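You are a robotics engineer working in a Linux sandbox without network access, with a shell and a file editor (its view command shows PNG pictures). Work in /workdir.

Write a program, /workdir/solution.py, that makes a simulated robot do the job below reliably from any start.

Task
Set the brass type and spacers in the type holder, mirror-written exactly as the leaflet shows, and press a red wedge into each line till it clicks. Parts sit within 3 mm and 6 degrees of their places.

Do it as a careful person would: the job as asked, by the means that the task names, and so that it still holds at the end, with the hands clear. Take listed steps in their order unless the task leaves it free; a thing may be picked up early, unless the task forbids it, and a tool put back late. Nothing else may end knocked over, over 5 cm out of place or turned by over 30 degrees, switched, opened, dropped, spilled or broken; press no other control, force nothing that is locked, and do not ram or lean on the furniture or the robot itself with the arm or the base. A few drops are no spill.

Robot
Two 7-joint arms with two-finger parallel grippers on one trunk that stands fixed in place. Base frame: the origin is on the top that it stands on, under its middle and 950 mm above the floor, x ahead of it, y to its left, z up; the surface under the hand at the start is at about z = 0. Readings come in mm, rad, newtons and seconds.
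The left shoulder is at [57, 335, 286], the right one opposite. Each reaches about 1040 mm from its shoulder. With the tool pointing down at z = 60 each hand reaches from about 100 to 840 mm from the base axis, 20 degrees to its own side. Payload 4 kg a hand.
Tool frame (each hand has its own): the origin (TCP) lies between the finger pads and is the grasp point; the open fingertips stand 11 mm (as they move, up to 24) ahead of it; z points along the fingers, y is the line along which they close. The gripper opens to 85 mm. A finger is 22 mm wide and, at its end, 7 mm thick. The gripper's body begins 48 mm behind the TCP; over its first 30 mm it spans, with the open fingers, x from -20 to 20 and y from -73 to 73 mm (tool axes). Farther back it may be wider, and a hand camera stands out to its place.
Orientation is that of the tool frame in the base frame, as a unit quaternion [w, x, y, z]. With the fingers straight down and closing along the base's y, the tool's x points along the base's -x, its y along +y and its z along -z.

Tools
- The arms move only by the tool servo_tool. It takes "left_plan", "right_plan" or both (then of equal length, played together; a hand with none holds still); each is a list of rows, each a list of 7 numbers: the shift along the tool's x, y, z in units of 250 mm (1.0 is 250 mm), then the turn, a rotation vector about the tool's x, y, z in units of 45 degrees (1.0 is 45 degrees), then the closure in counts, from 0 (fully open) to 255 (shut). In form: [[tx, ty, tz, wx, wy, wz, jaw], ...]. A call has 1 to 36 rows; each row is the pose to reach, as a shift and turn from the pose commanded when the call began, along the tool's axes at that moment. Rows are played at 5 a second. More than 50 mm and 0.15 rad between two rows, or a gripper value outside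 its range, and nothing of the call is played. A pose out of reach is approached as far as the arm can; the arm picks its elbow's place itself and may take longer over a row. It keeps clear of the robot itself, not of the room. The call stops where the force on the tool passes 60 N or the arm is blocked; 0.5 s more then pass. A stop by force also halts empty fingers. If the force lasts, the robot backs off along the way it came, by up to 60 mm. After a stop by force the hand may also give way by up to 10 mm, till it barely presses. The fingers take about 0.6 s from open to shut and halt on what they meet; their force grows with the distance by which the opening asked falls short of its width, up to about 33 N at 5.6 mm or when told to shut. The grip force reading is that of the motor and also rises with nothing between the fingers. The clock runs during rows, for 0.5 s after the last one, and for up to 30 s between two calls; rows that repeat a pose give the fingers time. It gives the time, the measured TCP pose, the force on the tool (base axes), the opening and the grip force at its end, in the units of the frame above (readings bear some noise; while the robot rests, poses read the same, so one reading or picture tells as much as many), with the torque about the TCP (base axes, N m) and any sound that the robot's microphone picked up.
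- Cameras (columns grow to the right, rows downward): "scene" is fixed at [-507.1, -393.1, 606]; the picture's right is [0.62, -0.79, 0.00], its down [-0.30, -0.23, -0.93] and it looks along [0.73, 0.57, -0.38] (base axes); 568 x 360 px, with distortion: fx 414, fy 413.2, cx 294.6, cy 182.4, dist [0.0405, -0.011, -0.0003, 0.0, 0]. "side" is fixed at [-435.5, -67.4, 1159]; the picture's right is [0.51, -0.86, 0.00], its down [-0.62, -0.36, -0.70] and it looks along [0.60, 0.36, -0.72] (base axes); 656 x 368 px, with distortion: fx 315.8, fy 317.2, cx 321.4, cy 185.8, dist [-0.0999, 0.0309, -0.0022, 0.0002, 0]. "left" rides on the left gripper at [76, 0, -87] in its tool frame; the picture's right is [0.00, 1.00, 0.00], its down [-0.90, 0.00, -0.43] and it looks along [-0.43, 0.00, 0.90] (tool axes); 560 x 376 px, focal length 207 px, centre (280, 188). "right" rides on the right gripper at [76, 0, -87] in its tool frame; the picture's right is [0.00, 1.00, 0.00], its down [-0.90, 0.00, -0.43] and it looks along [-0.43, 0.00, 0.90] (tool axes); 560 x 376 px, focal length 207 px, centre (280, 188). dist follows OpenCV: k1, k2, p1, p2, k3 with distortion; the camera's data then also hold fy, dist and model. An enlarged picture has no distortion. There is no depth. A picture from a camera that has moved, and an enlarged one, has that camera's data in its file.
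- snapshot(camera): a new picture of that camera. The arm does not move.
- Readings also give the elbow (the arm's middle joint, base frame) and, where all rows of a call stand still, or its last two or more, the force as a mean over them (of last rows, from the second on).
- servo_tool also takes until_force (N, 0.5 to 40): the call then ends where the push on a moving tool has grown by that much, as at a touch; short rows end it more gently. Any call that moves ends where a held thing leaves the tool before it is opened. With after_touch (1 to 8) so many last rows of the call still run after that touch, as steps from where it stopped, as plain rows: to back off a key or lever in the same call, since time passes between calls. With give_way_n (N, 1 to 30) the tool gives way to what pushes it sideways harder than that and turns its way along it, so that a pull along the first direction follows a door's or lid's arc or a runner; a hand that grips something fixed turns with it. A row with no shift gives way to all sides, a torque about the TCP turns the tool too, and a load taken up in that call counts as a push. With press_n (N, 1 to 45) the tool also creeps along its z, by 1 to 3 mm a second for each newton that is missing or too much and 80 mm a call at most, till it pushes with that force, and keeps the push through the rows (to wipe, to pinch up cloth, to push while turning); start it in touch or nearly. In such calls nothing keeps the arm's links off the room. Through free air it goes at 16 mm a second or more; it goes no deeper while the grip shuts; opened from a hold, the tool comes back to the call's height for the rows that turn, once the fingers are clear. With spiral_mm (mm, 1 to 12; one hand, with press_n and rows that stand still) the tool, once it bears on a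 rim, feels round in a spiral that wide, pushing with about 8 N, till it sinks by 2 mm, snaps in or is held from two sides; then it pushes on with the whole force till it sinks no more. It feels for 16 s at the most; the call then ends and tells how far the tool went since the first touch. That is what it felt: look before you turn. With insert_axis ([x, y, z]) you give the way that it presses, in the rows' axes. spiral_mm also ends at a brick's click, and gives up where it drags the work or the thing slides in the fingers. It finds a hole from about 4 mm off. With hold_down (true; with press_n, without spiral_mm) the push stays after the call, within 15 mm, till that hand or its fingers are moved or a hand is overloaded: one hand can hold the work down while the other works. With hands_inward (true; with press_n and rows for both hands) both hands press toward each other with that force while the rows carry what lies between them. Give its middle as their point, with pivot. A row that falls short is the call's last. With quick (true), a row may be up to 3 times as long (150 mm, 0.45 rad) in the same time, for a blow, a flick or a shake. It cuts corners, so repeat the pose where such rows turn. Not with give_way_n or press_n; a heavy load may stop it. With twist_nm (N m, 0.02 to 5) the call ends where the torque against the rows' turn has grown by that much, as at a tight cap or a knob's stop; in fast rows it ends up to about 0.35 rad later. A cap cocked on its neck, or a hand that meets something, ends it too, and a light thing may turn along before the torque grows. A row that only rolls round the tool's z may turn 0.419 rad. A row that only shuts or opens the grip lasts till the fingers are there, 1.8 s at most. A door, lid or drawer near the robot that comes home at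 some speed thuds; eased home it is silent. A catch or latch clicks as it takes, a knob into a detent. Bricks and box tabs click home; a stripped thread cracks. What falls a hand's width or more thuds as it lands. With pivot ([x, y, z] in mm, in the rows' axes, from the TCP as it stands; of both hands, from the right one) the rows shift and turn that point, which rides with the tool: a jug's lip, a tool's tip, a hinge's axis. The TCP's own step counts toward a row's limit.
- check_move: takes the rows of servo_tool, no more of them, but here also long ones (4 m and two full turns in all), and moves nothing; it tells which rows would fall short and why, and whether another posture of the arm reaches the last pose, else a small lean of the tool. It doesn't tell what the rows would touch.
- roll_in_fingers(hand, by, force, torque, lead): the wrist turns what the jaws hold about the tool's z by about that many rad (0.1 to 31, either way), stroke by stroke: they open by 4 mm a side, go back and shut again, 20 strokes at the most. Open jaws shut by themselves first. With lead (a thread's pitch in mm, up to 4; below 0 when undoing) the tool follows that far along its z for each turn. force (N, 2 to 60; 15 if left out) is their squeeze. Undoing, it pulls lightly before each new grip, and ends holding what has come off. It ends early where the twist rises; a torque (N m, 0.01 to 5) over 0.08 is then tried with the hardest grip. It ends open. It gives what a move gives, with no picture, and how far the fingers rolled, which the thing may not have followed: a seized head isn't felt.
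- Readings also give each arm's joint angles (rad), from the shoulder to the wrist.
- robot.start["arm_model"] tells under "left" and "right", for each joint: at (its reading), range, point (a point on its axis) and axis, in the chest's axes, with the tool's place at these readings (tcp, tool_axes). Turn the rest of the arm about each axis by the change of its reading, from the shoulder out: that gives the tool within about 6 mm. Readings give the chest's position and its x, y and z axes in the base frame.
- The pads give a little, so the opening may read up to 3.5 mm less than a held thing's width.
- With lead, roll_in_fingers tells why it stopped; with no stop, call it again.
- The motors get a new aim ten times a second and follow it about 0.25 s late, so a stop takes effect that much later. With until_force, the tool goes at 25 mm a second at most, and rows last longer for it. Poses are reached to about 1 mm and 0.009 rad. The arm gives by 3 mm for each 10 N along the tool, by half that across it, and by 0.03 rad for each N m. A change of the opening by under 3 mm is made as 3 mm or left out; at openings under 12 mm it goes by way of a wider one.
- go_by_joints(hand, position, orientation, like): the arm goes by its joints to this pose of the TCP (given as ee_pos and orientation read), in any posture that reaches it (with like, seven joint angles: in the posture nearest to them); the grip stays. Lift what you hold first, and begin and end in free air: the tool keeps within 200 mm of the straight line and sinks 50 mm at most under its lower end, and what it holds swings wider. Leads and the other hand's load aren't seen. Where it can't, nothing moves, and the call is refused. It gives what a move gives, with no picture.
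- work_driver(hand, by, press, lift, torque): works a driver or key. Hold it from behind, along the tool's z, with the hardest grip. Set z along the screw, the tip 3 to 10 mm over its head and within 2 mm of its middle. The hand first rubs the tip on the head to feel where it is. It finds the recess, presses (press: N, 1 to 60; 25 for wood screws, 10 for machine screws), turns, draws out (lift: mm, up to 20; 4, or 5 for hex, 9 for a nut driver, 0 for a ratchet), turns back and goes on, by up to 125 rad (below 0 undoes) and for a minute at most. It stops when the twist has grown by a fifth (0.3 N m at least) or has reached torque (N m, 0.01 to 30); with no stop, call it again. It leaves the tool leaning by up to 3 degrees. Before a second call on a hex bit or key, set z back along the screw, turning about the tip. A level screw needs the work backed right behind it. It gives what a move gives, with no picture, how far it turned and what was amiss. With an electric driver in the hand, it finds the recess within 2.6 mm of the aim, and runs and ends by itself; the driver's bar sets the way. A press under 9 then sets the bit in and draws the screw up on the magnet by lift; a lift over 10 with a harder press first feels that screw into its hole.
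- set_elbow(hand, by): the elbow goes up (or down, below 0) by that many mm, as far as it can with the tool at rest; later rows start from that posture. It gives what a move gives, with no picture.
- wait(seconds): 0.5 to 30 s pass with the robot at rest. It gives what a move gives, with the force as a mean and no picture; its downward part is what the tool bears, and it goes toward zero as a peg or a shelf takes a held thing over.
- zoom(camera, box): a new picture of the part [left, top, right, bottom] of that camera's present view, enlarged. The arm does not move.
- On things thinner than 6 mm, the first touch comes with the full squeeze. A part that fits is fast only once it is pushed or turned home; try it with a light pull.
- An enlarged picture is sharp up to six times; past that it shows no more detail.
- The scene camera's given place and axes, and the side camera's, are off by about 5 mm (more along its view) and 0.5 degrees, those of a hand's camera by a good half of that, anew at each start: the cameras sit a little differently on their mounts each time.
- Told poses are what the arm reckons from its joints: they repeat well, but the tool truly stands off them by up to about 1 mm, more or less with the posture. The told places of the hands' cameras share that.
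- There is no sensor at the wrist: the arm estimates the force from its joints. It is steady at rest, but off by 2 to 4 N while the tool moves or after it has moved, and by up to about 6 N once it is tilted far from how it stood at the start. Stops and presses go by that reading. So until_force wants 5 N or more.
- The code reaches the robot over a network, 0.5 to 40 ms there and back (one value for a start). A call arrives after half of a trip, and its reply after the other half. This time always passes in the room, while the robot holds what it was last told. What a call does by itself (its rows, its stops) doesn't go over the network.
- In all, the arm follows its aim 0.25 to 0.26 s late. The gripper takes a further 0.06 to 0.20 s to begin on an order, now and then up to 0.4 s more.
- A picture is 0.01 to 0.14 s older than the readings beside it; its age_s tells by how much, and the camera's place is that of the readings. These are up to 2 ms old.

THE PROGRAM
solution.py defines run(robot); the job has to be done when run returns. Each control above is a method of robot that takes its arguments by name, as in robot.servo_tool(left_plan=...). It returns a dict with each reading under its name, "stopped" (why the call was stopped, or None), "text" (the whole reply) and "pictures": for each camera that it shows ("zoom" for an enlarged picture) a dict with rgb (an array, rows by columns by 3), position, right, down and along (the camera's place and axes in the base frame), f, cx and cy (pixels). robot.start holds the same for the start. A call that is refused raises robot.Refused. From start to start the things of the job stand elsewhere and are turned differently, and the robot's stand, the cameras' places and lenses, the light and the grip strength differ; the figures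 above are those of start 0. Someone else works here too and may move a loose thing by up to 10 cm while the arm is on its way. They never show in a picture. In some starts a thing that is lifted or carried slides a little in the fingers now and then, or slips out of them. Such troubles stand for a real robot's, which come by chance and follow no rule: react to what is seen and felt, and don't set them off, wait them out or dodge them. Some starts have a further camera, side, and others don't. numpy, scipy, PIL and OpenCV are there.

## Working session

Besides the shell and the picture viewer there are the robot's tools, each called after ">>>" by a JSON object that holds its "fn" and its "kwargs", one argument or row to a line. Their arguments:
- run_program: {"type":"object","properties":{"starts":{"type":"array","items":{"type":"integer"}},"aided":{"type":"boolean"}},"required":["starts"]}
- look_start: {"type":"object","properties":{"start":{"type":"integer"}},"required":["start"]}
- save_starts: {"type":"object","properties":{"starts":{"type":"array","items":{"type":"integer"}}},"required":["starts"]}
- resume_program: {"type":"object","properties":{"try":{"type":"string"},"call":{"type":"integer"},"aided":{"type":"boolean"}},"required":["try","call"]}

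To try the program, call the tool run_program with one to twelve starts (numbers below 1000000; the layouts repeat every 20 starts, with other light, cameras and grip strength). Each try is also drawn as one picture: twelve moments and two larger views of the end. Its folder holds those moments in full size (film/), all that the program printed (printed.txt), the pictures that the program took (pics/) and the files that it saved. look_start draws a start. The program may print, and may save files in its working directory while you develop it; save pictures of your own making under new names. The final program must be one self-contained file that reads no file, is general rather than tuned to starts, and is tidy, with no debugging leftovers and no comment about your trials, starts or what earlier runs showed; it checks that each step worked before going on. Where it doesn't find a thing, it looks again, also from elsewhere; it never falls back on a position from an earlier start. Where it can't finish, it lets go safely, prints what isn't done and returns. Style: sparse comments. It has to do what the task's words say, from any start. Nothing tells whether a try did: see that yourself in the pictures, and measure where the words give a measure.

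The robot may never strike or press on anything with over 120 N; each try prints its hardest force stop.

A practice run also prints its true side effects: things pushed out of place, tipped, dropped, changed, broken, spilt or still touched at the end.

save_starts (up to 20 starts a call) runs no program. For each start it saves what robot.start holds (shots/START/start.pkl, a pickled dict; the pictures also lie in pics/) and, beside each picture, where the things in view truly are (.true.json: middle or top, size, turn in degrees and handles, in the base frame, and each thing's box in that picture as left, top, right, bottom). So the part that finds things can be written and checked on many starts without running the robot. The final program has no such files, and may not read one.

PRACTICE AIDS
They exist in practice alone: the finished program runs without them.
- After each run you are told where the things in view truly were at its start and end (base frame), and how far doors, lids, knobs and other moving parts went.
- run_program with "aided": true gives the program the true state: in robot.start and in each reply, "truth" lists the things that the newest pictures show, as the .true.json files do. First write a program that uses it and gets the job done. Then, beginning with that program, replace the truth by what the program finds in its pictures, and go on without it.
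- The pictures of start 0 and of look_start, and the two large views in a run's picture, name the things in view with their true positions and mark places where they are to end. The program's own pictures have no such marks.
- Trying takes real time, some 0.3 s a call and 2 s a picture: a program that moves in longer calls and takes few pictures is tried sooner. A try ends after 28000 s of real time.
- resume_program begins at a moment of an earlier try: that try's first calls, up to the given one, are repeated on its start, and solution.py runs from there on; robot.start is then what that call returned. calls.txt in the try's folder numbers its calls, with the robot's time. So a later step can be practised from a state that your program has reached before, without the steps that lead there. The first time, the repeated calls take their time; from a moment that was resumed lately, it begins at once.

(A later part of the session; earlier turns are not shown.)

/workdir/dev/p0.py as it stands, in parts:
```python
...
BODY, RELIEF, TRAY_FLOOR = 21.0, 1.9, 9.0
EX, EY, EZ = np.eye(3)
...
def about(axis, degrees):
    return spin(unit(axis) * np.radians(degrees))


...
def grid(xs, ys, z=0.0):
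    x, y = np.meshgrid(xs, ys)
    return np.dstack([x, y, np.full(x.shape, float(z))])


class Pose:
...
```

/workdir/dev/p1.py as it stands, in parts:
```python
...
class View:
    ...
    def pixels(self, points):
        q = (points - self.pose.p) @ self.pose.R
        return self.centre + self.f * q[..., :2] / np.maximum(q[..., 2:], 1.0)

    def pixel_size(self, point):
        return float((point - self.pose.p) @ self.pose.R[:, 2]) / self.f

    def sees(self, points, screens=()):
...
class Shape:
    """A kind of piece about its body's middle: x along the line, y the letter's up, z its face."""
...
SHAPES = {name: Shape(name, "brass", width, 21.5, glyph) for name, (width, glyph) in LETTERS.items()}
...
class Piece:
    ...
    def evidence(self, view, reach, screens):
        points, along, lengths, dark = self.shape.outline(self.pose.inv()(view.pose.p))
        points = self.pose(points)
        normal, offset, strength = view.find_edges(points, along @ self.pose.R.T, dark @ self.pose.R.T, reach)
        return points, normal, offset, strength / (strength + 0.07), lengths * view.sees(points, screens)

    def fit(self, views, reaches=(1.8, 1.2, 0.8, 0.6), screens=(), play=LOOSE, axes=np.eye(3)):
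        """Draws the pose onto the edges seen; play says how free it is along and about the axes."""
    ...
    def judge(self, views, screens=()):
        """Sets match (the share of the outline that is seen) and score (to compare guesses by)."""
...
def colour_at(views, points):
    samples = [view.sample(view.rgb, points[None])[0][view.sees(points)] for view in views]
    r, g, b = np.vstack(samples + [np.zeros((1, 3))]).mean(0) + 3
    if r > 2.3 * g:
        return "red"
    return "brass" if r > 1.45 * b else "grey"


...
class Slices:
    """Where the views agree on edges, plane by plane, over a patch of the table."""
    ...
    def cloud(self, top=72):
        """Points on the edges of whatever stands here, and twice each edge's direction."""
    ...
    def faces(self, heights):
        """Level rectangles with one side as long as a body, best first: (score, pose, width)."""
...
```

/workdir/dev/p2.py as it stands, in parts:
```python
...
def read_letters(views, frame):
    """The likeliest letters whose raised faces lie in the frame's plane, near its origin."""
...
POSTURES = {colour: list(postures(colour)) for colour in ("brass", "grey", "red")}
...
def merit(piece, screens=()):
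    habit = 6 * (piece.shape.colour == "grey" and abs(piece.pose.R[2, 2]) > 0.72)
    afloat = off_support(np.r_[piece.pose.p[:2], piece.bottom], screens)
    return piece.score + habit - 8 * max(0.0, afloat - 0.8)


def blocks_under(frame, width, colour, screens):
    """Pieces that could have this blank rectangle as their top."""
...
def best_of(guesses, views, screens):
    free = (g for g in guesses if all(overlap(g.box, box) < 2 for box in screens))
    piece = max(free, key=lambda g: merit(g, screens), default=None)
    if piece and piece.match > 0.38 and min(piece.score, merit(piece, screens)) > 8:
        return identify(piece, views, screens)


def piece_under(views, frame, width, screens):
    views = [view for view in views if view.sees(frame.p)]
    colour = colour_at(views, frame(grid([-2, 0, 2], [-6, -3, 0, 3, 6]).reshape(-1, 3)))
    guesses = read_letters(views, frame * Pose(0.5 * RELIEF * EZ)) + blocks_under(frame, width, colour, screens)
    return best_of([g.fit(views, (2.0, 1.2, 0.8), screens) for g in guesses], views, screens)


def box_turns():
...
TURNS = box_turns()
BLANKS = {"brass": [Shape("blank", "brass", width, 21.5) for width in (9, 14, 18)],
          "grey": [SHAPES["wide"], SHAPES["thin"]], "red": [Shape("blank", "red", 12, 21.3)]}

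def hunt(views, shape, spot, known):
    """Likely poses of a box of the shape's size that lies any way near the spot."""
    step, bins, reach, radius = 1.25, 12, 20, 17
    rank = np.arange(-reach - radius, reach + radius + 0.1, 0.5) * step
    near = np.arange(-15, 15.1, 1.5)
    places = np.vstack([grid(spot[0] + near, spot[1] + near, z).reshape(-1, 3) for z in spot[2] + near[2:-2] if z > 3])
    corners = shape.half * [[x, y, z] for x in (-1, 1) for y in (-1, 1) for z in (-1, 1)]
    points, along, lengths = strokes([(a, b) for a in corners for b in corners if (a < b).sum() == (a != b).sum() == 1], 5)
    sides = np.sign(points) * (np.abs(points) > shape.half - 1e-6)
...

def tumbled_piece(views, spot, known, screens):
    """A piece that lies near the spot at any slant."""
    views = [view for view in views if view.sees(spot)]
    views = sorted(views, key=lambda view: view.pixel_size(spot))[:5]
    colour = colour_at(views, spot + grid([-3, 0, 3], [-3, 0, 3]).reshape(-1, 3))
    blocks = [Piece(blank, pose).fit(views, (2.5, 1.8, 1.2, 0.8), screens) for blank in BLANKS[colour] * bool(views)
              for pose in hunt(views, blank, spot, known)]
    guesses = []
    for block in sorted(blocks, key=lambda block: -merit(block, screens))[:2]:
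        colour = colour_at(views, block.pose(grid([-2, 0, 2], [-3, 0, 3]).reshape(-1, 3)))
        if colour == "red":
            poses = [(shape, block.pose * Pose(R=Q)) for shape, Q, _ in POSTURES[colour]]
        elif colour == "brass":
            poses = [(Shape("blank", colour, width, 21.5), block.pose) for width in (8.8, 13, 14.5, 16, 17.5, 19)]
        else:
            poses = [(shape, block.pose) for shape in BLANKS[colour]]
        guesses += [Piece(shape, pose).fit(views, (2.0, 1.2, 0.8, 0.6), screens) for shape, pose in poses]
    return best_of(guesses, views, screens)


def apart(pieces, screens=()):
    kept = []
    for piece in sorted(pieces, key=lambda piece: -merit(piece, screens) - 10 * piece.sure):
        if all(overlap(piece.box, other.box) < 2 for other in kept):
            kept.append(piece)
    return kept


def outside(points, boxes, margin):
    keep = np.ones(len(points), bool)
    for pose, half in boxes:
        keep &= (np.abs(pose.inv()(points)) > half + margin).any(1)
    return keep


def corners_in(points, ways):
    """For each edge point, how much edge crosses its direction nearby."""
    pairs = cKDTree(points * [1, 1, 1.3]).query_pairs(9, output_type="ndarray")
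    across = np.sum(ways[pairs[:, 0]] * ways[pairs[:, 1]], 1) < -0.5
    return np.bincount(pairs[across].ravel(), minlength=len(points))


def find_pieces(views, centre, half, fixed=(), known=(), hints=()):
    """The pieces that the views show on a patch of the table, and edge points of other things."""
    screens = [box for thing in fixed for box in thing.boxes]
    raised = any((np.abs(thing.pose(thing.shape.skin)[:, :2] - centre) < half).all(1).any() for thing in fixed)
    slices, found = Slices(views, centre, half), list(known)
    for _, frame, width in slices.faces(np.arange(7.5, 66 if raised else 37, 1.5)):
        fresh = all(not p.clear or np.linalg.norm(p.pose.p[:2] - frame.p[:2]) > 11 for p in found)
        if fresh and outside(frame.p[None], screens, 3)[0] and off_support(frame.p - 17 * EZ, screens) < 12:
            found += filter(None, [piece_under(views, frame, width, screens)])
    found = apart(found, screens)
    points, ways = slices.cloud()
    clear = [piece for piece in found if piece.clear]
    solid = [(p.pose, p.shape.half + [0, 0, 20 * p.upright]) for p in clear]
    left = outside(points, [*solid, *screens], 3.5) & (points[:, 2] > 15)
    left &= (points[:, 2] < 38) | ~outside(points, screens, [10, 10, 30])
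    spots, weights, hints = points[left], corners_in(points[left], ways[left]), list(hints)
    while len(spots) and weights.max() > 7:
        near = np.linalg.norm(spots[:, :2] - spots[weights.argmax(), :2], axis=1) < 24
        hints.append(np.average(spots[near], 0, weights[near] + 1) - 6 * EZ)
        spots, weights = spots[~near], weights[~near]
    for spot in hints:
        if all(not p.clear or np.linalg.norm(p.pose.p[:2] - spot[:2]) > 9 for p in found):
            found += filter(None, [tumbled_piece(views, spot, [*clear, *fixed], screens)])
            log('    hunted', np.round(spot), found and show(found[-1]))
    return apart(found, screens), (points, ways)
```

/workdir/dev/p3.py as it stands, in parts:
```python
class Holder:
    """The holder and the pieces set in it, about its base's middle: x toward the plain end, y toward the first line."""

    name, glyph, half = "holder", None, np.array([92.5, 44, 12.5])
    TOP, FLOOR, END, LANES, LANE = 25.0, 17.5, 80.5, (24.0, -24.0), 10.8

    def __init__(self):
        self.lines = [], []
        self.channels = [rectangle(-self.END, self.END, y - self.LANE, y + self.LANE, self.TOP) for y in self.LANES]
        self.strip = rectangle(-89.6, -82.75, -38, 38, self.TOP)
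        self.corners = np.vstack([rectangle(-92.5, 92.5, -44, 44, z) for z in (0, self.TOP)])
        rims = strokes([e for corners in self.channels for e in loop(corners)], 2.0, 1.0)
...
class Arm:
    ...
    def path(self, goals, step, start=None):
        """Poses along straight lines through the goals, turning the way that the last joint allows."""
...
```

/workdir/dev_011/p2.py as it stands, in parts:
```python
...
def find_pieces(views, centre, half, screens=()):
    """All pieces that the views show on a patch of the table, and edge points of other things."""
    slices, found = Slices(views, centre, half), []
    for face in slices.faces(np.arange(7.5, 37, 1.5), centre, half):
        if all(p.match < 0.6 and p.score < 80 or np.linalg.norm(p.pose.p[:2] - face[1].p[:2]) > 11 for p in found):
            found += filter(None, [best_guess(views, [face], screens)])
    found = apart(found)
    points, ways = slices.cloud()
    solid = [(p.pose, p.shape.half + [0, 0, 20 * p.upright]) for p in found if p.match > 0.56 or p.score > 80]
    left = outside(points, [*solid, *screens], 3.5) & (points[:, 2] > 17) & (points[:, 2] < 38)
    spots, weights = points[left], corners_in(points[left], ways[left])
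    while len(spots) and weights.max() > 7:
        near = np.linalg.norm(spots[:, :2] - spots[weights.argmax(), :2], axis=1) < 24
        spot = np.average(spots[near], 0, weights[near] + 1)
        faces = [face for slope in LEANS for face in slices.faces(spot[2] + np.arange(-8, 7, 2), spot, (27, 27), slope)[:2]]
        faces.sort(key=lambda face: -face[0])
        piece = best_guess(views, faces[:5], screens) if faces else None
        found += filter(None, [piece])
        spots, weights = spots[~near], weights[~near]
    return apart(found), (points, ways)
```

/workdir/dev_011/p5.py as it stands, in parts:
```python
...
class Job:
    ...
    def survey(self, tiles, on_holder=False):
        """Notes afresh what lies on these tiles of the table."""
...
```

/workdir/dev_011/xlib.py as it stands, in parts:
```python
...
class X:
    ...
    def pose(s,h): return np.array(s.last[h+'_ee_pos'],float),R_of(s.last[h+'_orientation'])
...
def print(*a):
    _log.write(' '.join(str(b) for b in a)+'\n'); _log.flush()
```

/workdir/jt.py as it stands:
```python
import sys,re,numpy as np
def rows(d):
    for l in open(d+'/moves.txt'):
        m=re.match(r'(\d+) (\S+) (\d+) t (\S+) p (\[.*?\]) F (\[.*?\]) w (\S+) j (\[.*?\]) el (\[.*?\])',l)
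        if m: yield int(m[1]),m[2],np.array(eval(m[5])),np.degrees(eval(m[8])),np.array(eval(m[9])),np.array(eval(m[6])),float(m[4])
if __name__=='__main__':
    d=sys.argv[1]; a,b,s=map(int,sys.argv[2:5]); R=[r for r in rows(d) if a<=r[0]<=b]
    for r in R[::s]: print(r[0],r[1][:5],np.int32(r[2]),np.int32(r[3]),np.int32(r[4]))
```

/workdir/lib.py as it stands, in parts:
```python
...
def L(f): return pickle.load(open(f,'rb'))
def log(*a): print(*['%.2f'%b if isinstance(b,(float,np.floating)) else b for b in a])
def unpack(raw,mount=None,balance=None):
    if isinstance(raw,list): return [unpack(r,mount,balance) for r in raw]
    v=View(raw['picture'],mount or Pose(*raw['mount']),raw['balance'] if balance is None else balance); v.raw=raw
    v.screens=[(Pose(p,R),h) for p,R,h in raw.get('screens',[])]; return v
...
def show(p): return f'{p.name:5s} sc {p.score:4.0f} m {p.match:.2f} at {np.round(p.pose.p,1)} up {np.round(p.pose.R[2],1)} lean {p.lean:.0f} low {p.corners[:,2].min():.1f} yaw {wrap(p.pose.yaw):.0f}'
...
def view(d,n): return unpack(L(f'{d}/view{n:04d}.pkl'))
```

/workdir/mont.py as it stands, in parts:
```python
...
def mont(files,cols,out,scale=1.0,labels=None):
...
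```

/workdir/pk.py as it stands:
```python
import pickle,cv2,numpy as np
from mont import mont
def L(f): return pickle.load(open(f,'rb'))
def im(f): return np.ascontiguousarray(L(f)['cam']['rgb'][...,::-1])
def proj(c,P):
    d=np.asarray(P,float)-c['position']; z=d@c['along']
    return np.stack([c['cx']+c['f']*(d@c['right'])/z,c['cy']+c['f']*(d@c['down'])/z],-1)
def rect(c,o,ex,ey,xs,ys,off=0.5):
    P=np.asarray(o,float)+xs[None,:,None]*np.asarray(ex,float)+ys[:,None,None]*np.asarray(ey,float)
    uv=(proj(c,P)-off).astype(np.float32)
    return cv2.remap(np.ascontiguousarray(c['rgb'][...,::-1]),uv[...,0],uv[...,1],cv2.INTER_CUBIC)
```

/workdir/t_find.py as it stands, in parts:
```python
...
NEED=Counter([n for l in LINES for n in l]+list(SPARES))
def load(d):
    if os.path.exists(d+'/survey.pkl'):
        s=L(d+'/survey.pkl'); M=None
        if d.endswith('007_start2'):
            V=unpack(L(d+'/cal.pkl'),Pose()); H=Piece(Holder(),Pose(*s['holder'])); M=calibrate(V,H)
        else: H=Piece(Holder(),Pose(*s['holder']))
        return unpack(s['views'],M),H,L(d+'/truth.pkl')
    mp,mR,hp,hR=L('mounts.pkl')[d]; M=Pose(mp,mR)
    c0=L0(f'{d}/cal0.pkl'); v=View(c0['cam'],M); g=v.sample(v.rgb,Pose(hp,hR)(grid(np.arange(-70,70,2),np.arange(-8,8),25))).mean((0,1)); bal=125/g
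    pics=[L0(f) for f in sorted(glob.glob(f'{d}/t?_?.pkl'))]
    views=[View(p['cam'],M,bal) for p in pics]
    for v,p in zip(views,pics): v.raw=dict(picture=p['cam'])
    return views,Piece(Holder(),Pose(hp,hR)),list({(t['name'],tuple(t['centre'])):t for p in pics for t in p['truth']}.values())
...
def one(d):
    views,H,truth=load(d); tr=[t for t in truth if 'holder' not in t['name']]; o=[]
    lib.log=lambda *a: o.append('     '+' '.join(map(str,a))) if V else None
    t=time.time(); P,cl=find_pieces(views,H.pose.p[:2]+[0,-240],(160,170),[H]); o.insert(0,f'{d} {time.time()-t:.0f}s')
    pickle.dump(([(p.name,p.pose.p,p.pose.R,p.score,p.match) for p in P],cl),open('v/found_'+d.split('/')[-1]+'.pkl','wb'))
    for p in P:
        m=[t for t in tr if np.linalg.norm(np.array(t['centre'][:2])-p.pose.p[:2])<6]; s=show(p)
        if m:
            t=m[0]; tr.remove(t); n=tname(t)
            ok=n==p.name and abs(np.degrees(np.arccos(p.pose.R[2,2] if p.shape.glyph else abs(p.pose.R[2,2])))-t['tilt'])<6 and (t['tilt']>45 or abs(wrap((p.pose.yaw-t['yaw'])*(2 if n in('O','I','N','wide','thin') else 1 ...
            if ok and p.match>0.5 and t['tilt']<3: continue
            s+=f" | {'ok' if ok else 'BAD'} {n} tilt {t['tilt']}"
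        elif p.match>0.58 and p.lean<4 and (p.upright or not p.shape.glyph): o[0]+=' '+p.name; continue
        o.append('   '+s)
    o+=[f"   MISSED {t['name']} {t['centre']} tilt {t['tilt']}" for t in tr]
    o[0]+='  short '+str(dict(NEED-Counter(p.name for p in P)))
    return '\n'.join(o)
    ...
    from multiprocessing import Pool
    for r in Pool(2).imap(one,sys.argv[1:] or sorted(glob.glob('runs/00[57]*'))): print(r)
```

```bash
cd /workdir; python - <<'E'
s=open('/workdir/dev/p2.py').read()
s=s.replace('''    raised = any((np.abs(thing.pose(thing.shape.skin)[:, :2] - centre) < half).all(1).any() for thing in fixed)
''','')
s=s.replace("def find_pieces(views, centre, half, fixed=(), known=(), hints=()):","def find_pieces(views, centre, half, fixed=(), known=(), hints=(), top=37):")
s=s.replace("66 if raised else 37","top")
s=s.replace("    left &= (points[:, 2] < 38) | ~outside(points, screens, [10, 10, 30])\n","    left &= (points[:, 2] < 38) | (points[:, 2] < top) & ~outside(points, screens, [10, 10, 30])\n")
s=s.replace("(points[:, 2] > 15)","(points[:, 2] > 17)")
s=s.replace('''            found += filter(None, [tumbled_piece(views, spot, [*clear, *fixed], screens)])
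            log('    hunted', np.round(spot), found and show(found[-1]))
''','''            piece = tumbled_piece(views, spot, [*clear, *fixed], screens)
            found += [piece] if piece and merit(piece, screens) > 16 else []
''')
open('/workdir/dev/p2.py','w').write(s)
s=open('/workdir/t_find.py').read()
s=s.replace('''    if os.path.exists(d+'/survey.pkl'):''','''    if d.startswith('runs/01') or d.startswith('runs/02'):
        s=L(sorted(glob.glob(d+'/survey*.pkl'))[0]); return unpack(s['views']),Piece(Holder(),Pose(*s['holder'])),start_truth(int(d.split('start')[1])%20)
    if os.path.exists(d+'/survey.pkl'):''')
s=s.replace("def load(d):","""def start_truth(s):
    import json; T={}
    for f in glob.glob(f'shots/{s}/pics/*.true.json'):
        d=json.load(open(f)); d=d if isinstance(d,list) else d.get('things',d)
        for t in d: T[(t['name'],tuple(t['centre']))]=dict(t,tilt=t.get('tilt',0))
    return list(T.values())
def load(d):""")
s=s.replace("H.pose.p[:2]+[0,-240],(160,170),[H])","*((H.pose.p[:2]+[22,-165],(204,250)) if d>'runs/01' else (H.pose.p[:2]+[0,-240],(160,170))),[H])")
s=s.replace("sorted(glob.glob('runs/00[57]*'))","sorted(glob.glob('runs/00[57]*')+glob.glob('runs/011*'))")
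open('/workdir/t_find.py','w').write(s)
E
time python t_find.py 2>&1 | cut -c1-130
```

```text
runs/005_start1 49s E L 2 wedge  short {}
   S     sc   60 m 0.76 at [208.7 -63.2  12.2] up [ 0. -1.  0.] lean 1 low 1.6 yaw 50 | ok S tilt 90
   wide  sc   42 m 0.56 at [334.   61.7  15.5] up [0.  0.5 0.9] lean 28 low 1.4 yaw -177
   I     sc   23 m 0.47 at [167.8  67.9  13.6] up [-0. -0. -1.] lean 2 low 0.8 yaw -179
   wedge sc   24 m 0.51 at [266.4 -55.3  21.1] up [-0.   0.1  1. ] lean 3 low 9.9 yaw 92
   R     sc   18 m 0.49 at [161.  -32.7  10.8] up [-1.   0.2  0. ] lean 10 low 0.5 yaw -178
runs/005_start13 52s 2 L wide wedge  short {}
   E     sc  113 m 0.57 at [395.6 -56.2  20.6] up [0. 0. 1.] lean 0 low 9.7 yaw -90
   wedge sc   71 m 0.73 at [217.8 -63.5  11.2] up [-0.9  0.5 -0. ] lean 28 low 0.1 yaw -90
   A     sc   43 m 0.57 at [357.1  76.4  11. ] up [ 0. -1. -0.] lean 0 low 0.4 yaw -136 | ok A tilt 90
runs/005_start15 42s 2 wide wedge wedge  short {}
   S     sc  119 m 0.61 at [263.9  13.2  14.2] up [ 0.  -0.5  0.9] lean 27 low -0.3 yaw 73 | ok S tilt 28
   E     sc  118 m 0.57 at [445.8 -44.3  20.4] up [0. 0. 1.] lean 1 low 9.5 yaw -91
   L     sc  109 m 0.52 at [ 445.2 -124.1   20.8] up [ 0. -0.  1.] lean 1 low 9.9 yaw -89
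   T     sc   54 m 0.61 at [250.4 -55.6  11.5] up [-0. -1. -0.] lean 2 low 0.7 yaw -118 | ok T tilt 90
   thin  sc   24 m 0.49 at [356.1  45.3  18.6] up [ 0. -0.  1.] lean 2 low 8.3 yaw 118 | ok thin tilt 0
runs/005_start17 37s E 2 wedge wedge  short {}
   O     sc  134 m 0.61 at [262.  -90.8  15.6] up [0.2 0.2 1. ] lean 17 low 1.2 yaw -29 | ok O tilt 20
   L     sc  115 m 0.56 at [ 445.2 -124.9   21.4] up [0. 0. 1.] lean 1 low 10.4 yaw -89
   wide  sc   40 m 0.55 at [297.9  73.5   9.5] up [ 0. -0.  1.] lean 1 low -0.8 yaw 164
   thin  sc   28 m 0.60 at [372.6 124.9  22. ] up [ 1.  -0.   0.1] lean 5 low 17.0 yaw -93
   U     sc   19 m 0.47 at [209.8 -31.3   7.8] up [-1.  0. -0.] lean 2 low -0.8 yaw -179
runs/005_start18 45s 2 E wide wedge wedge  short {}
   L     sc  115 m 0.57 at [ 444.  -174.    21.4] up [ 0. -0.  1.] lean 1 low 10.5 yaw -90
   A     sc   43 m 0.58 at [251.4  -0.7  11.7] up [-0. -0. -1.] lean 1 low -1.1 yaw 89 | BAD A tilt 90
runs/005_start19 22s E L 2 wedge wedge wide  short {}
runs/005_start2 44s  short {}
   N     sc   97 m 0.50 at [400.6  96.3  20.1] up [-0.  0.  1.] lean 0 low 9.3 yaw -90 | ok N tilt 0
   2     sc   91 m 0.50 at [450.2 181.   10.7] up [-0.  0.  1.] lean 2 low -0.4 yaw -132
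   B     sc   89 m 0.50 at [447.7  95.8  19.8] up [0. 0. 1.] lean 1 low 8.8 yaw -89 | ok B tilt 0
   S     sc   88 m 0.47 at [404.1  60.   19.2] up [-0. -0.  1.] lean 1 low 8.3 yaw 65 | ok S tilt 0
   U     sc   88 m 0.47 at [353.1  55.7  19.5] up [ 0. -0.  1.] lean 3 low 8.2 yaw -90 | ok U tilt 0
   E     sc   86 m 0.48 at [447.8  56.1  20.4] up [ 0. -0.  1.] lean 1 low 9.4 yaw -89
   L     sc   85 m 0.48 at [446.7 -24.1  20.5] up [0. 0. 1.] lean 1 low 9.6 yaw -88
   I     sc   82 m 0.45 at [311.4 -15.7  19.2] up [-0.  0.  1.] lean 1 low 8.3 yaw -3 | ok I tilt 0
   wide  sc   41 m 0.55 at [307.  136.7  19.6] up [-0. -0.  1.] lean 2 low 9.1 yaw -90
   wedge sc   37 m 0.52 at [259.   66.6   7.3] up [ 1.  -0.  -0.1] lean 4 low -0.5 yaw 153
   M     sc   37 m 0.49 at [262.2 161.5  10.4] up [-1.  0.  0.] lean 2 low 0.3 yaw 43 | ok M tilt 90
   wedge sc   32 m 0.50 at [402.7  12.   16. ] up [-1.   0.1 -0.1] lean 5 low 7.8 yaw 114
   thin  sc   17 m 0.47 at [352.8 -23.1  18.8] up [-0. -0.  1.] lean 2 low 8.7 yaw -90 | ok thin tilt 0
runs/005_start3 28s E L 2 wide wedge  short {}
   O     sc   58 m 0.67 at [361.1 129.6  10.9] up [ 0. -1.  0.] lean 1 low 0.2 yaw -11 | ok O tilt 90
   wedge sc   53 m 0.67 at [308.2 -63.3  15.9] up [ 1.   0.  -0.1] lean 6 low 7.9 yaw 80
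runs/005_start4 26s 2 E L wide wedge  short {'O': 1}
   S     sc   66 m 0.71 at [ 197.2 -123.6   11.4] up [-0.  1.  0.] lean 1 low 0.7 yaw -104 | ok S tilt 90
   M     sc   54 m 0.68 at [207.4 -55.   10.2] up [-1. -0.  0.] lean 1 low 0.3 yaw 156 | BAD O tilt 90
   wedge sc   29 m 0.53 at [ 254.9 -104.8   20.3] up [ 0. -0.  1.] lean 1 low 9.5 yaw -88
   L     sc   15 m 0.43 at [ 314.1 -136.3    6.9] up [-1. -0.  0.] lean 3 low -0.1 yaw -1
runs/005_start6 47s wedge  short {'thin': 1}
   O     sc  104 m 0.49 at [348.4   3.9  20.4] up [-0.  0.  1.] lean 0 low 9.6 yaw 89 | ok O tilt 0
   M     sc  102 m 0.49 at [347.7  83.9  19.9] up [-0. -0.  1.] lean 1 low 8.9 yaw -90 | ok M tilt 0
   O     sc   99 m 0.48 at [348.5 -36.1  20.7] up [ 0. -0.  1.] lean 0 low 9.8 yaw 91 | ok O tilt 0
   E     sc   96 m 0.56 at [395.    3.7  20.6] up [0. 0. 1.] lean 1 low 9.8 yaw -92
   A     sc   91 m 0.48 at [394.6  84.3  19.7] up [-0. -0.  1.] lean 1 low 8.6 yaw -91 | ok A tilt 0
   T     sc   88 m 0.45 at [301.2  43.9  20.2] up [-0. -0.  1.] lean 1 low 9.3 yaw -90 | ok T tilt 0
   2     sc   88 m 0.51 at [301.5 -36.2  20.8] up [-0.  0.  1.] lean 0 low 10.0 yaw -90
   I     sc   84 m 0.49 at [395.5 -35.7  20.6] up [ 0. -0.  1.] lean 1 low 9.7 yaw 90 | ok I tilt 0
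   L     sc   85 m 0.45 at [395.9 -75.8  21.3] up [0. 0. 1.] lean 1 low 10.3 yaw -90
   wide  sc   39 m 0.54 at [253.6  84.   18.8] up [0. 0. 1.] lean 2 low 8.3 yaw 90
   wedge sc   34 m 0.52 at [265.2 -44.5  15.9] up [-1.   0.1 -0. ] lean 4 low 8.3 yaw -174
   MISSED thin spacer [401.0, 134.0, 10.0] tilt 0
runs/005_start8 37s 2 E L wide wedge  short {'U': 1}
   B     sc   60 m 0.71 at [ 209.  -122.4    9.3] up [-1. -0. -0.] lean 1 low 0.7 yaw -4 | BAD U tilt 90
   I     sc   49 m 0.70 at [199.7 -44.7   6.1] up [-1.  0.  0.] lean 1 low 1.4 yaw -175 | ok I tilt 90
   wedge sc   28 m 0.55 at [ 253.7 -145.1   19.9] up [-0. -0.  1.] lean 2 low 9.0 yaw -91
runs/005_start9 32s E L wide  short {'N': 1, '2': 1}
   L     sc   58 m 0.66 at [252.5  47.9  11.4] up [ 0. -1. -0.] lean 1 low 0.7 yaw -31
   wedge sc   64 m 0.70 at [450.7   9.9  15.4] up [-1.   0.  -0.1] lean 4 low 7.4 yaw 140
   R     sc   50 m 0.60 at [376.7 181.9   9.5] up [-1.  0. -0.] lean 1 low 0.8 yaw 81 | BAD N tilt 90
   wedge sc   36 m 0.60 at [304.4  54.   19.1] up [-0.1  0.   1. ] lean 4 low 8.0 yaw 89
runs/007_start14 61s E L 2  short {'wide': 1}
   O     sc  160 m 0.71 at [212.3  91.6  14.5] up [ 0.  -0.5  0.9] lean 28 low 0.1 yaw 98 | ok O tilt 28
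   wedge sc   71 m 0.73 at [220.2 -37.4  10.7] up [-0.8 -0.  -0.6] lean 34 low -1.1 yaw 175
   wedge sc   28 m 0.53 at [255.4  -1.1  20. ] up [0. 0. 1.] lean 1 low 9.2 yaw -90
   O     sc   19 m 0.42 at [293.  117.8  13.7] up [ 0.9  0.  -0.5] lean 30 low 0.3 yaw -70
runs/007_start2 36s L 2 E wide wedge wedge  short {'M': 1}
   O     sc   63 m 0.67 at [259.7 159.7  10.2] up [ 1. -0. -0.] lean 0 low 0.9 yaw -45 | BAD M tilt 90
   T     sc   20 m 0.42 at [211.2  29.5   7.8] up [-1.  -0.  -0.1] lean 8 low -0.9 yaw 90
runs/011_start13 49s 2 E L wedge  short {}
   A     sc   58 m 0.64 at [356.5  76.   11.1] up [ 0. -1.  0.] lean 0 low 0.5 yaw -22 | ok A tilt 90
   wide  sc   50 m 0.57 at [254.   23.3  19.3] up [ 0. -0.  1.] lean 1 low 9.1 yaw 91
   wedge sc   41 m 0.65 at [217.5 -63.6  10.8] up [-0.9  0.5 -0. ] lean 28 low -0.4 yaw -88
   S     sc   20 m 0.45 at [155.1 -69.    7.8] up [ 1. -0.  0.] lean 0 low -0.1 yaw -90
   thin  sc   23 m 0.58 at [327.8 120.2  21.1] up [ 1.  -0.1  0. ] lean 4 low 16.3 yaw -90
   thin  sc   19 m 0.47 at [327.1 261.5  20.5] up [-1. -0.  0.] lean 2 low 16.3 yaw -89
runs/011_start14 63s E L 2  short {'wide': 1}
   O     sc  160 m 0.71 at [212.4  91.4  14.6] up [ 0.  -0.5  0.9] lean 27 low 0.2 yaw 98 | ok O tilt 28
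   wedge sc   71 m 0.73 at [220.4 -37.5  11.2] up [ 0.8  0.  -0.6] lean 34 low -0.7 yaw -5
   wedge sc   33 m 0.57 at [255.5  -1.   19.9] up [0. 0. 1.] lean 1 low 9.1 yaw -89
   thin  sc   28 m 0.54 at [323.9 309.3  21.6] up [-1.  0.  0.] lean 1 low 17.5 yaw 90
   O     sc   27 m 0.46 at [293.  117.5  13.9] up [ 0.9 -0.  -0.5] lean 29 low 0.6 yaw -70
   thin  sc   26 m 0.55 at [323.8 169.8  23.6] up [1.  0.  0.2] lean 14 low 17.1 yaw -1
   L     sc   12 m 0.39 at [300.7  65.3  22.5] up [ 0.  0. -1.] lean 1 low 9.7 yaw -89
runs/011_start15 87s  short {}
   E     sc  117 m 0.56 at [444.1 -45.2  20.3] up [0. 0. 1.] lean 0 low 9.5 yaw -91
   L     sc  105 m 0.52 at [ 444.5 -124.5   19.3] up [-0.  0.  1.] lean 1 low 8.3 yaw -90
   S     sc   97 m 0.55 at [262.2  12.1  14.8] up [ 0.  -0.5  0.9] lean 27 low 0.2 yaw 72 | ok S tilt 28
   2     sc   89 m 0.52 at [458.4  83.6  11.1] up [-0.  0.  1.] lean 1 low 0.0 yaw -58
   O     sc   88 m 0.47 at [397.  -45.   20.7] up [0. 0. 1.] lean 0 low 9.9 yaw 89 | ok O tilt 0
   U     sc   77 m 0.49 at [349.9 -45.3  20.4] up [0. 0. 1.] lean 0 low 9.6 yaw -90 | ok U tilt 0
   N     sc   72 m 0.46 at [397.2  -5.4  20.1] up [-0. -0.  1.] lean 1 low 9.2 yaw 91 | ok N tilt 0
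   wide  sc   30 m 0.46 at [303.1  35.4  19.7] up [0.1 0.  1. ] lean 4 low 8.6 yaw 90
   T     sc   36 m 0.50 at [248.8 -56.7  11.8] up [ 0. -1. -0.] lean 1 low 1.1 yaw -112 | ok T tilt 90
   wide  sc   27 m 0.48 at [ 350.4 -164.7   18.1] up [ 0. -0.  1.] lean 2 low 7.6 yaw 90 | ok wide tilt 0
   wedge sc   29 m 0.47 at [268.7  80.    6.4] up [-1. -0.  0.] lean 2 low -0.9 yaw 94
   wedge sc   28 m 0.48 at [306.7  74.9   6.3] up [-1. -0.  0.] lean 2 low -0.9 yaw 100
   thin  sc   19 m 0.51 at [372.8 119.8  22.3] up [ 1.  -0.1  0.1] lean 5 low 17.2 yaw -90
   MISSED thin spacer [355.0, 44.0, 19.0] tilt 0
runs/011_start19 52s L E 2 wedge wedge  short {}
   wide  sc   47 m 0.56 at [267.7 -66.   18.8] up [ 0. -0.  1.] lean 0 low 8.8 yaw 89
   thin  sc   18 m 0.47 at [324.5 166.6  21.1] up [-1. -0.  0.] lean 3 low 16.7 yaw -90
runs/011_start2 64s L 2 wide wedge wedge  short {'M': 1}
   E     sc   95 m 0.57 at [445.9  54.7  19.8] up [-0. -0.  1.] lean 0 low 9.0 yaw -90
   O     sc   59 m 0.63 at [259.6 159.7  10.1] up [ 1.  0. -0.] lean 0 low 0.8 yaw -45 | BAD M tilt 90
runs/011_start8 42s L E 2 wide wedge  short {}
   U     sc   71 m 0.68 at [ 208.9 -122.2    8.5] up [-1. -0.  0.] lean 1 low 0.1 yaw 177 | ok U tilt 90
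   I     sc   61 m 0.66 at [200.1 -44.4   4.8] up [ 1. -0.  0.] lean 1 low 0.1 yaw 5 | ok I tilt 90
   wedge sc   34 m 0.54 at [ 253.9 -146.2   20. ] up [0. 0. 1.] lean 1 low 9.2 yaw -91
   thin  sc   25 m 0.53 at [319.3 164.3  21.6] up [ 1. -0.  0.] lean 3 low 17.1 yaw -92
   L     sc   13 m 0.41 at [ 242.3 -218.2    8.1] up [-1.  -0.1  0. ] lean 4 low 0.8 yaw 90
real	7m42.413s
user	13m58.936s
sys	1m10.713s
```

```bash
cd /workdir; cat > t8.py <<'E'
from t_find import *
def crop(v,p,r=30,size=220):
    u=v.pixels(np.array(p,float)); k=r/v.pixel_size(np.array(p,float)); I=np.ascontiguousarray(v.raw['picture']['rgb'][...,::-1])
    return cv2.warpAffine(I,np.array([[size/2/k,0,size/2-u[0]*size/2/k],[0,size/2/k,size/2-u[1]*size/2/k]]),(size,size),flags=cv2.INTER_CUBIC)
if __name__=='__main__':
  ims=[]
  for d,p in (('runs/011_start14',(293,117.5,14)),('runs/005_start6',(401,134,10)),('runs/011_start15',(355,44,19)),('runs/005_start9',(252.5,48,11))):
    V,H,T=load(d); W=[v for v in V if v.sees(np.array(p,float))][:5]
    ims+=[crop(v,p) for v in W]+[np.zeros((220,220,3),np.uint8)]*(5-len(W))
  mont(ims,5,'v/a.png')
E
python t8.py
```

```text
(no output)
```

View /workdir/v/a.png

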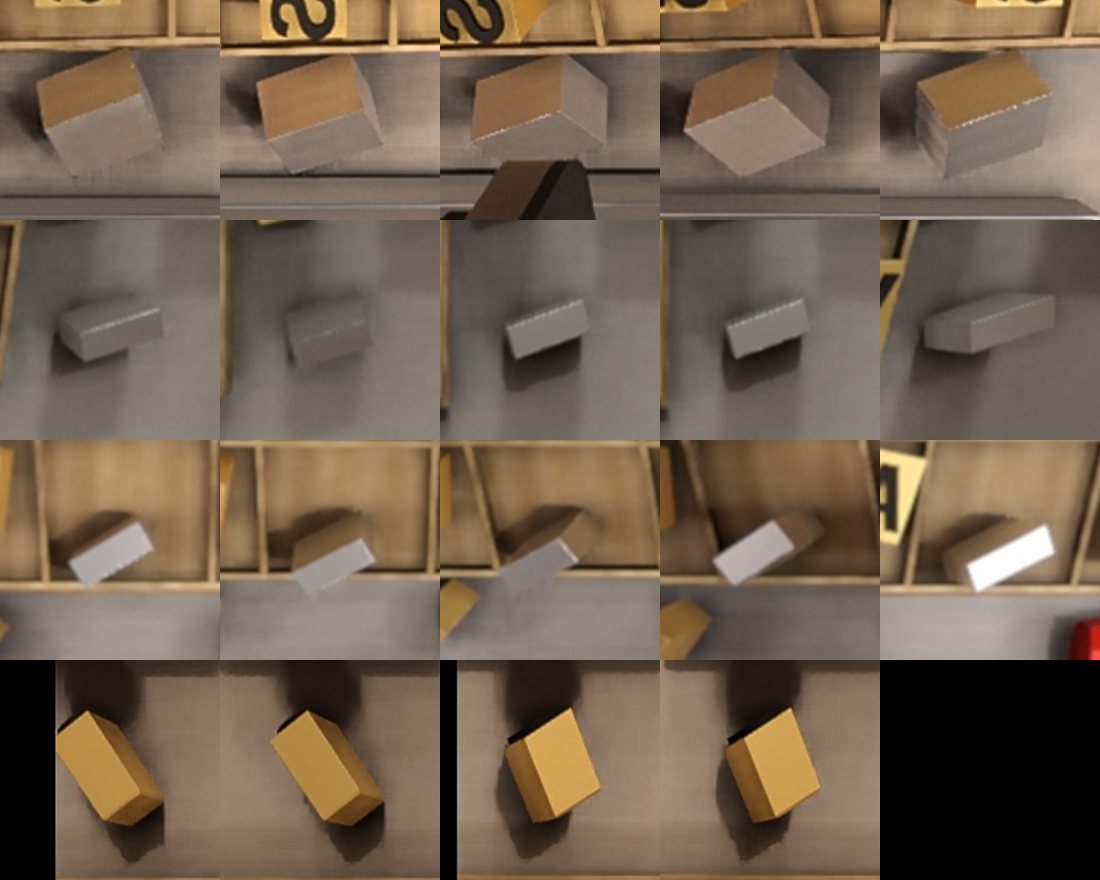

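```bash
cd /workdir; cat > t9.py <<'E'
from t_find import *
for d,p,yaw in (('runs/005_start6',(401,134,10),0),('runs/011_start15',(355,44,19),118)):
    V,H,T=load(d); p=np.array(p,float); t=[t for t in T if 'thin' in t['name']][0]; print(d,t['centre'],t['yaw'])
    S=Slices(V,p[:2],(20,20))
    for s,f,w in S.faces(np.arange(7.5,37,1.5))[:4]:
        W=[v for v in V if v.sees(f.p)]
        print('  face %.2f'%s,np.round(f.p,1),round(f.yaw),round(w,1),colour_at(W,f(grid([-2,0,2],[-6,-3,0,3,6]).reshape(-1,3))),len(W)); q=piece_under(V,f,w,[]); print('      ',q and show(q))
    W=[v for v in V if v.sees(p)]
    q=Piece(SHAPES['thin'],Pose(p,about(EZ,t['yaw']))).fit(W); print('  true fit',show(q),[round(Piece(q.shape,q.pose).judge([v]).match,2) for v in W])
    pts,ways=S.cloud(); k=pts[:,2]>15; print('  cloud',k.sum(),corners_in(pts[k],ways[k]).max(initial=0))
    q=tumbled_piece(V,p+[3,2,2],[],[]); print('  hunt',q and show(q))
E
python t9.py
```

```text
runs/005_start6 [401.0, 134.0, 10.0] -161.0
  face 0.42 [399.2 132.7  19.5] 18 8.4 grey 7
       None
  face 0.27 [398.3 130.9  25.5] 18 7.0 grey 7
       None
  true fit thin  sc    3 m 0.33 at [400.4 133.7   9.4] up [-0. -0.  1.] lean 3 low -1.1 yaw -161 [np.float64(0.39), np.float64(0.32), np.float64(0.52), np.float64(0.56), np.float64(0.15), np.float64(0.15), np.float64(0.28)]
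  cloud 106 35
  hunt None
runs/011_start15 [355.0, 44.0, 19.0] 119.0
  face 0.45 [354.   44.3  28.5] -240 8.4 grey 8
       thin  sc   11 m 0.39 at [354.2  44.1  20.3] up [ 0. -0.  1.] lean 4 low 9.7 yaw 119
  true fit thin  sc   11 m 0.38 at [354.5  44.   20.4] up [ 0. -0.  1.] lean 2 low 10.1 yaw 120 [np.float64(0.41), np.float64(0.45), np.float64(0.33), np.float64(0.25), np.float64(0.35), np.float64(0.41), np.float64(0.55), np.float64(0.42)]
  cloud 148 28
  hunt thin  sc   10 m 0.40 at [354.2  45.4  20.4] up [-0.2  0.1  1. ] lean 11 low 8.9 yaw -63
```

```bash
cd /workdir; python - <<'E'
s=open('/workdir/dev/p1.py').read()
s=s.replace('''        return points, normal, offset, strength / (strength + 0.07), lengths * view.sees(points, screens)
''','''        if self.shape.colour == "grey":
            # Bare steel mirrors what it stands on, so its edges are faint, the low ones most of all.
            strength, lengths = 1.6 * strength, lengths * np.where(points[:, 2] < self.pose.p[2] - 3, 0.5, 1)
        return points, normal, offset, strength / (strength + 0.07), lengths * view.sees(points, screens)
''')
s=s.replace('''    if r > 2.3 * g:
        return "red"
''','''    if max(r, g) < 50:
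        return "black"
    if r > 2.3 * g:
        return "red"
''')
open('/workdir/dev/p1.py','w').write(s)
s=open('/workdir/dev/p3.py').read()
s=s.replace('''name, glyph, half = "holder", None, np.array([92.5, 44, 12.5])''','''name, colour, glyph, half = "holder", None, None, np.array([92.5, 44, 12.5])''')
open('/workdir/dev/p3.py','w').write(s)
s=open('/workdir/dev/p2.py').read()
s=s.replace('''    guesses = read_letters(views, frame * Pose(0.5 * RELIEF * EZ)) + blocks_under(frame, width, colour, screens)
''','''    guesses = read_letters(views, frame * Pose(0.5 * RELIEF * EZ))
    if colour != "black":
        guesses += blocks_under(frame, width, colour, screens)
''')
a=s.index('def tumbled_piece'); b=s.index('def apart')
s=s[:a]+'''def tumbled_piece(views, spot, known, screens):
    """A piece that lies near the spot at any slant."""
    views = sorted((view for view in views if view.sees(spot)), key=lambda view: view.pixel_size(spot))[:5]
    colour = colour_at(views, spot + grid([-4, 0, 4], [-4, 0, 4]).reshape(-1, 3))
    blanks = {"red": BLANKS[:1], "grey": BLANKS[1:3]}.get(colour, BLANKS[2:]) if len(views) > 1 else []
    blocks = [Piece(blank, pose).fit(views, (2.5, 1.8, 1.2, 0.8), screens)
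              for blank in blanks for pose in hunt(views, blank, spot, known)]
    guesses = []
    for block in sorted(blocks, key=lambda block: -merit(block, screens))[:2]:
        colour = colour_at(views, block.pose(grid([-2, 0, 2], [-3, 0, 3]).reshape(-1, 3)))
        if colour == "red":
            poses = [(shape, block.pose * Pose(R=Q)) for shape, Q, _ in POSTURES[colour]]
        elif colour == "grey" or block.name == "wide":
            poses = [(SHAPES[name], block.pose * Pose(R=about(EX, roll))) for name in ("wide", "thin") for roll in (0, 90)]
        else:
            poses = [(Shape("blank", "brass", width, 21.5), block.pose) for width in (8.8, 13, 14.5, 16, 17.5, 19)]
        guesses += [Piece(shape, pose).fit(views, (2.0, 1.2, 0.8, 0.6), screens) for shape, pose in poses if colour != "black"]
    return best_of(guesses, views, screens)


'''+s[b:]
a=s.index('BLANKS = {'); b=s.index('def hunt')
s=s[:a]+'''BLANKS = [Shape("blank", "red", 12, 21.3), SHAPES["thin"], SHAPES["wide"], *(Shape("blank", "brass", w, 21.5) for w in (9, 14, 18))]


'''+s[b:]
open('/workdir/dev/p2.py','w').write(s)
E
python t9.py | cut -c1-110; python t_find.py runs/011_start14 runs/011_start15 runs/011_start13 runs/005_start6 | cut -c1-120 | grep -v "ok . tilt 0"
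```

```text
runs/005_start6 [401.0, 134.0, 10.0] -161.0
  face 0.42 [399.2 132.7  19.5] 18 8.4 grey 7
       thin  sc   13 m 0.42 at [399.2 133.1   9.5] up [-0.  0.  1.] lean 2 low -0.9 yaw 19
  face 0.27 [398.3 130.9  25.5] 18 7.0 grey 7
       thin  sc   12 m 0.41 at [399.  132.6  11.3] up [-0.  0.  1.] lean 3 low 0.7 yaw 19
  true fit thin  sc    7 m 0.37 at [400.5 133.7   9.3] up [-0. -0.  1.] lean 2 low -1.1 yaw -161 [np.float64(0
  cloud 106 35
  hunt thin  sc   18 m 0.47 at [399.1 132.7  10.1] up [ 0. -0.  1.] lean 2 low -0.4 yaw -161
runs/011_start15 [355.0, 44.0, 19.0] 119.0
  face 0.45 [354.   44.3  28.5] -240 8.4 grey 8
       thin  sc   15 m 0.44 at [354.2  44.2  19.7] up [ 0. -0.  1.] lean 3 low 9.2 yaw 120
  true fit thin  sc   16 m 0.44 at [354.4  44.   20.3] up [ 0. -0.  1.] lean 2 low 10.0 yaw 120 [np.float64(0.
  cloud 148 28
  hunt thin  sc   17 m 0.47 at [354.2  45.2  19.9] up [-0.1  0.1  1. ] lean 9 low 8.6 yaw -63
runs/011_start14 65s E L 2  short {}
   O     sc  160 m 0.71 at [212.4  91.4  14.6] up [ 0.  -0.5  0.9] lean 27 low 0.2 yaw 98 | ok O tilt 28
   wedge sc   71 m 0.73 at [220.4 -37.5  11.2] up [ 0.8  0.  -0.6] lean 34 low -0.7 yaw -5
   wide  sc   51 m 0.63 at [295.9 118.3  13.4] up [ 0.  -0.5  0.9] lean 28 low -0.4 yaw 21
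   wedge sc   33 m 0.57 at [255.5  -1.   19.9] up [0. 0. 1.] lean 1 low 9.1 yaw -89
   L     sc   12 m 0.39 at [300.7  65.3  22.5] up [ 0.  0. -1.] lean 1 low 9.7 yaw -89
runs/011_start15 99s  short {}
   E     sc  117 m 0.56 at [444.1 -45.2  20.3] up [0. 0. 1.] lean 0 low 9.5 yaw -91
   L     sc  105 m 0.52 at [ 444.5 -124.5   19.3] up [-0.  0.  1.] lean 1 low 8.3 yaw -90
   S     sc   96 m 0.54 at [262.2  12.   14.8] up [ 0.  -0.5  0.9] lean 27 low 0.3 yaw 72 | ok S tilt 28
   2     sc   89 m 0.52 at [458.4  83.6  11.1] up [-0.  0.  1.] lean 1 low 0.0 yaw -58
   wide  sc   39 m 0.54 at [303.4  34.8  19.6] up [ 0. -0.  1.] lean 0 low 9.5 yaw 90
   T     sc   36 m 0.50 at [248.8 -56.7  11.8] up [ 0. -1. -0.] lean 1 low 1.1 yaw -112 | ok T tilt 90
   wedge sc   29 m 0.47 at [268.7  80.    6.4] up [-1. -0.  0.] lean 2 low -0.9 yaw 94
   wedge sc   28 m 0.48 at [306.7  74.9   6.3] up [-1. -0.  0.] lean 2 low -0.9 yaw 100
   thin  sc   16 m 0.45 at [354.1  43.9  20.4] up [ 0. -0.  1.] lean 3 low 9.9 yaw 119 | ok thin tilt 0
runs/011_start13 51s 2 E L wide wedge  short {}
   A     sc   58 m 0.64 at [356.5  76.   11.1] up [ 0. -1.  0.] lean 0 low 0.5 yaw -22 | ok A tilt 90
   wedge sc   41 m 0.65 at [217.5 -63.6  10.8] up [-0.9  0.5 -0. ] lean 28 low -0.4 yaw -88
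   S     sc   20 m 0.45 at [155.1 -69.    7.8] up [ 1. -0.  0.] lean 0 low -0.1 yaw -90
runs/005_start6 46s wide wedge  short {}
   E     sc   96 m 0.56 at [395.    3.7  20.6] up [0. 0. 1.] lean 1 low 9.8 yaw -92
   2     sc   88 m 0.51 at [301.5 -36.2  20.8] up [-0.  0.  1.] lean 0 low 10.0 yaw -90
   L     sc   85 m 0.45 at [395.9 -75.8  21.3] up [0. 0. 1.] lean 1 low 10.3 yaw -90
   wedge sc   34 m 0.52 at [265.2 -44.5  16. ] up [-1.   0.1 -0. ] lean 4 low 8.4 yaw -175
   thin  sc   16 m 0.45 at [399.8 133.1  10. ] up [-0.  -0.1  1. ] lean 3 low -0.7 yaw -165 | ok thin tilt 0
```

```bash
cd /workdir; cat > t10.py <<'E'
from jt import *
import glob
sh=np.array([57,335,286.])
for d in sorted(glob.glob('runs/011*')):
    R=list(rows(d)); J=np.array([r[3] for r in R]); print(d,len(R),'j5',np.int32([J[:,4].min(),J[:,4].max()]),'j6',np.int32([J[:,5].min(),J[:,5].max()]),'j7',np.int32([J[:,6].min(),J[:,6].max()]),'j3',np.int32([J[:,2].min(),J[:,2].max()]))
E
python t10.py; grep -n "set_elbow" runs/011_start8/moves.txt | cut -c1-260; python jt.py runs/011_start8 60 150 3; grep -E "=====|plan" runs/011_start8/log.txt | cut -c1-170
```

```text
runs/011_start13 250 j5 [-25  72] j6 [ 0 92] j7 [-158  123] j3 [-100   64]
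runs/011_start14 177 j5 [-21  37] j6 [16 90] j7 [-157  131] j3 [-60  52]
runs/011_start15 282 j5 [-28  86] j6 [14 88] j7 [-146  156] j3 [-76  63]
runs/011_start19 229 j5 [-22  53] j6 [25 90] j7 [-151  138] j3 [-63  38]
runs/011_start2 142 j5 [-22  23] j6 [26 86] j7 [-158  148] j3 [-38  37]
runs/011_start8 98 j5 [-16 143] j6 [-105  102] j7 [-175  141] j3 [-56 107]
5:6 set_elbow 0 t 12.2 p [330.4, 186.2, 354.2] F [-0.9, 1.4, -0.7] w 85.1 j [0.372, -0.009, -0.113, 1.716, 0.002, 1.435, 1.082] el [57.9, 337.0, 707.0] ['left hand out of reach, approached as far as the arm can: row 1']
60 servo [309  46 188] [ 21  21 -35 108  14  54  26] [202 281 679]
66 servo [ 274 -101  129] [ 43  38 -31  93  23  54   6] [250 156 617]
72 servo [ 126 -118  114] [ 48  45 -54  99  42  58  63] [261 114 585]
77 servo [ 209 -123   44] [ 66  42  -6  98   5  39 -72] [179  72 596]
80 servo [ 209 -122   55] [ 66  41  -6  98   5  41 -72] [176  78 602]
84 servo [421 110  32] [ 36  38  10 111 -15  30 -90] [276 175 613]
88 servo [422 111  68] [ 36  34  10 110 -13  35 -91] [254 192 633]
92 servo [416  95  45] [ 38  53 -23  92  46  72  19] [328 124 538]
95 servo [417  95  56] [ 38  52 -23  92  45  73  19] [324 128 544]
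99 servo [415  90  31] [  83   73   48   80   -3   72 -122] [112 -72 400]
102 servo [415  90  57] [  83   70   49   81   -2   73 -120] [111 -66 419]
107 servo [422 115  50] [ 55  40  37 111 142 -40 -70] [221 103 601]
110 servo [422 115  61] [ 57  39  39 111 143 -42 -70] [214 104 606]
114 servo [315  30  53] [ 77  39  41 117 137 -38 -96] [123  68 609]
117 servo [315  25  82] [ 80  36  44 115 141 -43 -99] [109  83 623]
122 servo [ 347 -261   43] [  79   66   43   53  138  -73 -134] [136 -49 448]
125 servo [315  45  80] [ 79  35  45 117 141 -41 -98] [111  87 624]
129 servo [316  43  52] [ 77  38  41 119 136 -37 -94] [126  72 611]
133 servo [409 -19  61] [ 70  47  42  96 141 -51 -98] [167  35 566]
137 servo [410 -19  38] [ 70  49  41  97 139 -49 -96] [176  27 555]
141 servo [316  62  81] [ 78  34  45 119 142 -41 -96] [116  95 631]
144 servo [316  57  56] [ 75  37  41 120 138 -37 -92] [129  81 618]
[63 285] ===== U
[73 347] plan U 63.62 ('[-1.12  0.    0.25] [ 127.3    0.  -127.3]', 192, np.float64(30.0)) [421.   111.     8.12] [ 58.1 -75.7  58.1]
[87 380] plan U 34.61 ('[2.68 0.   1.74] [  -0. -125.   -0.]', 99, np.float64(30.0)) [421.   111.    10.75] [  -0.   -0. -105.]
[103 427] plan U 3.07 ('[-4.08  0.    1.25] [180.   0.   0.]', 149, np.float64(29.0)) None
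[118 461] ===== R
[118 461] plan R 2.93 ('[-3.6   0.    1.25] [180.   0.   0.]', 158, np.float64(29.0)) None
[132 489] ===== B
[132 489] plan B 4.21 ('[-3.9   0.    4.25] [180.   0.   0.]', 102, np.float64(29.0)) None
[146 517] ===== A
[146 517] plan A 7.91 ('[-3.3   0.    1.25] [180.   0.   0.]', 164, np.float64(29.0)) None
    log('=====',n); job.set_piece(n,line); save_state(job,n)
    self.note(self.robot.servo_tool(**{self.side + "_plan": rows}, **options), aim)
```

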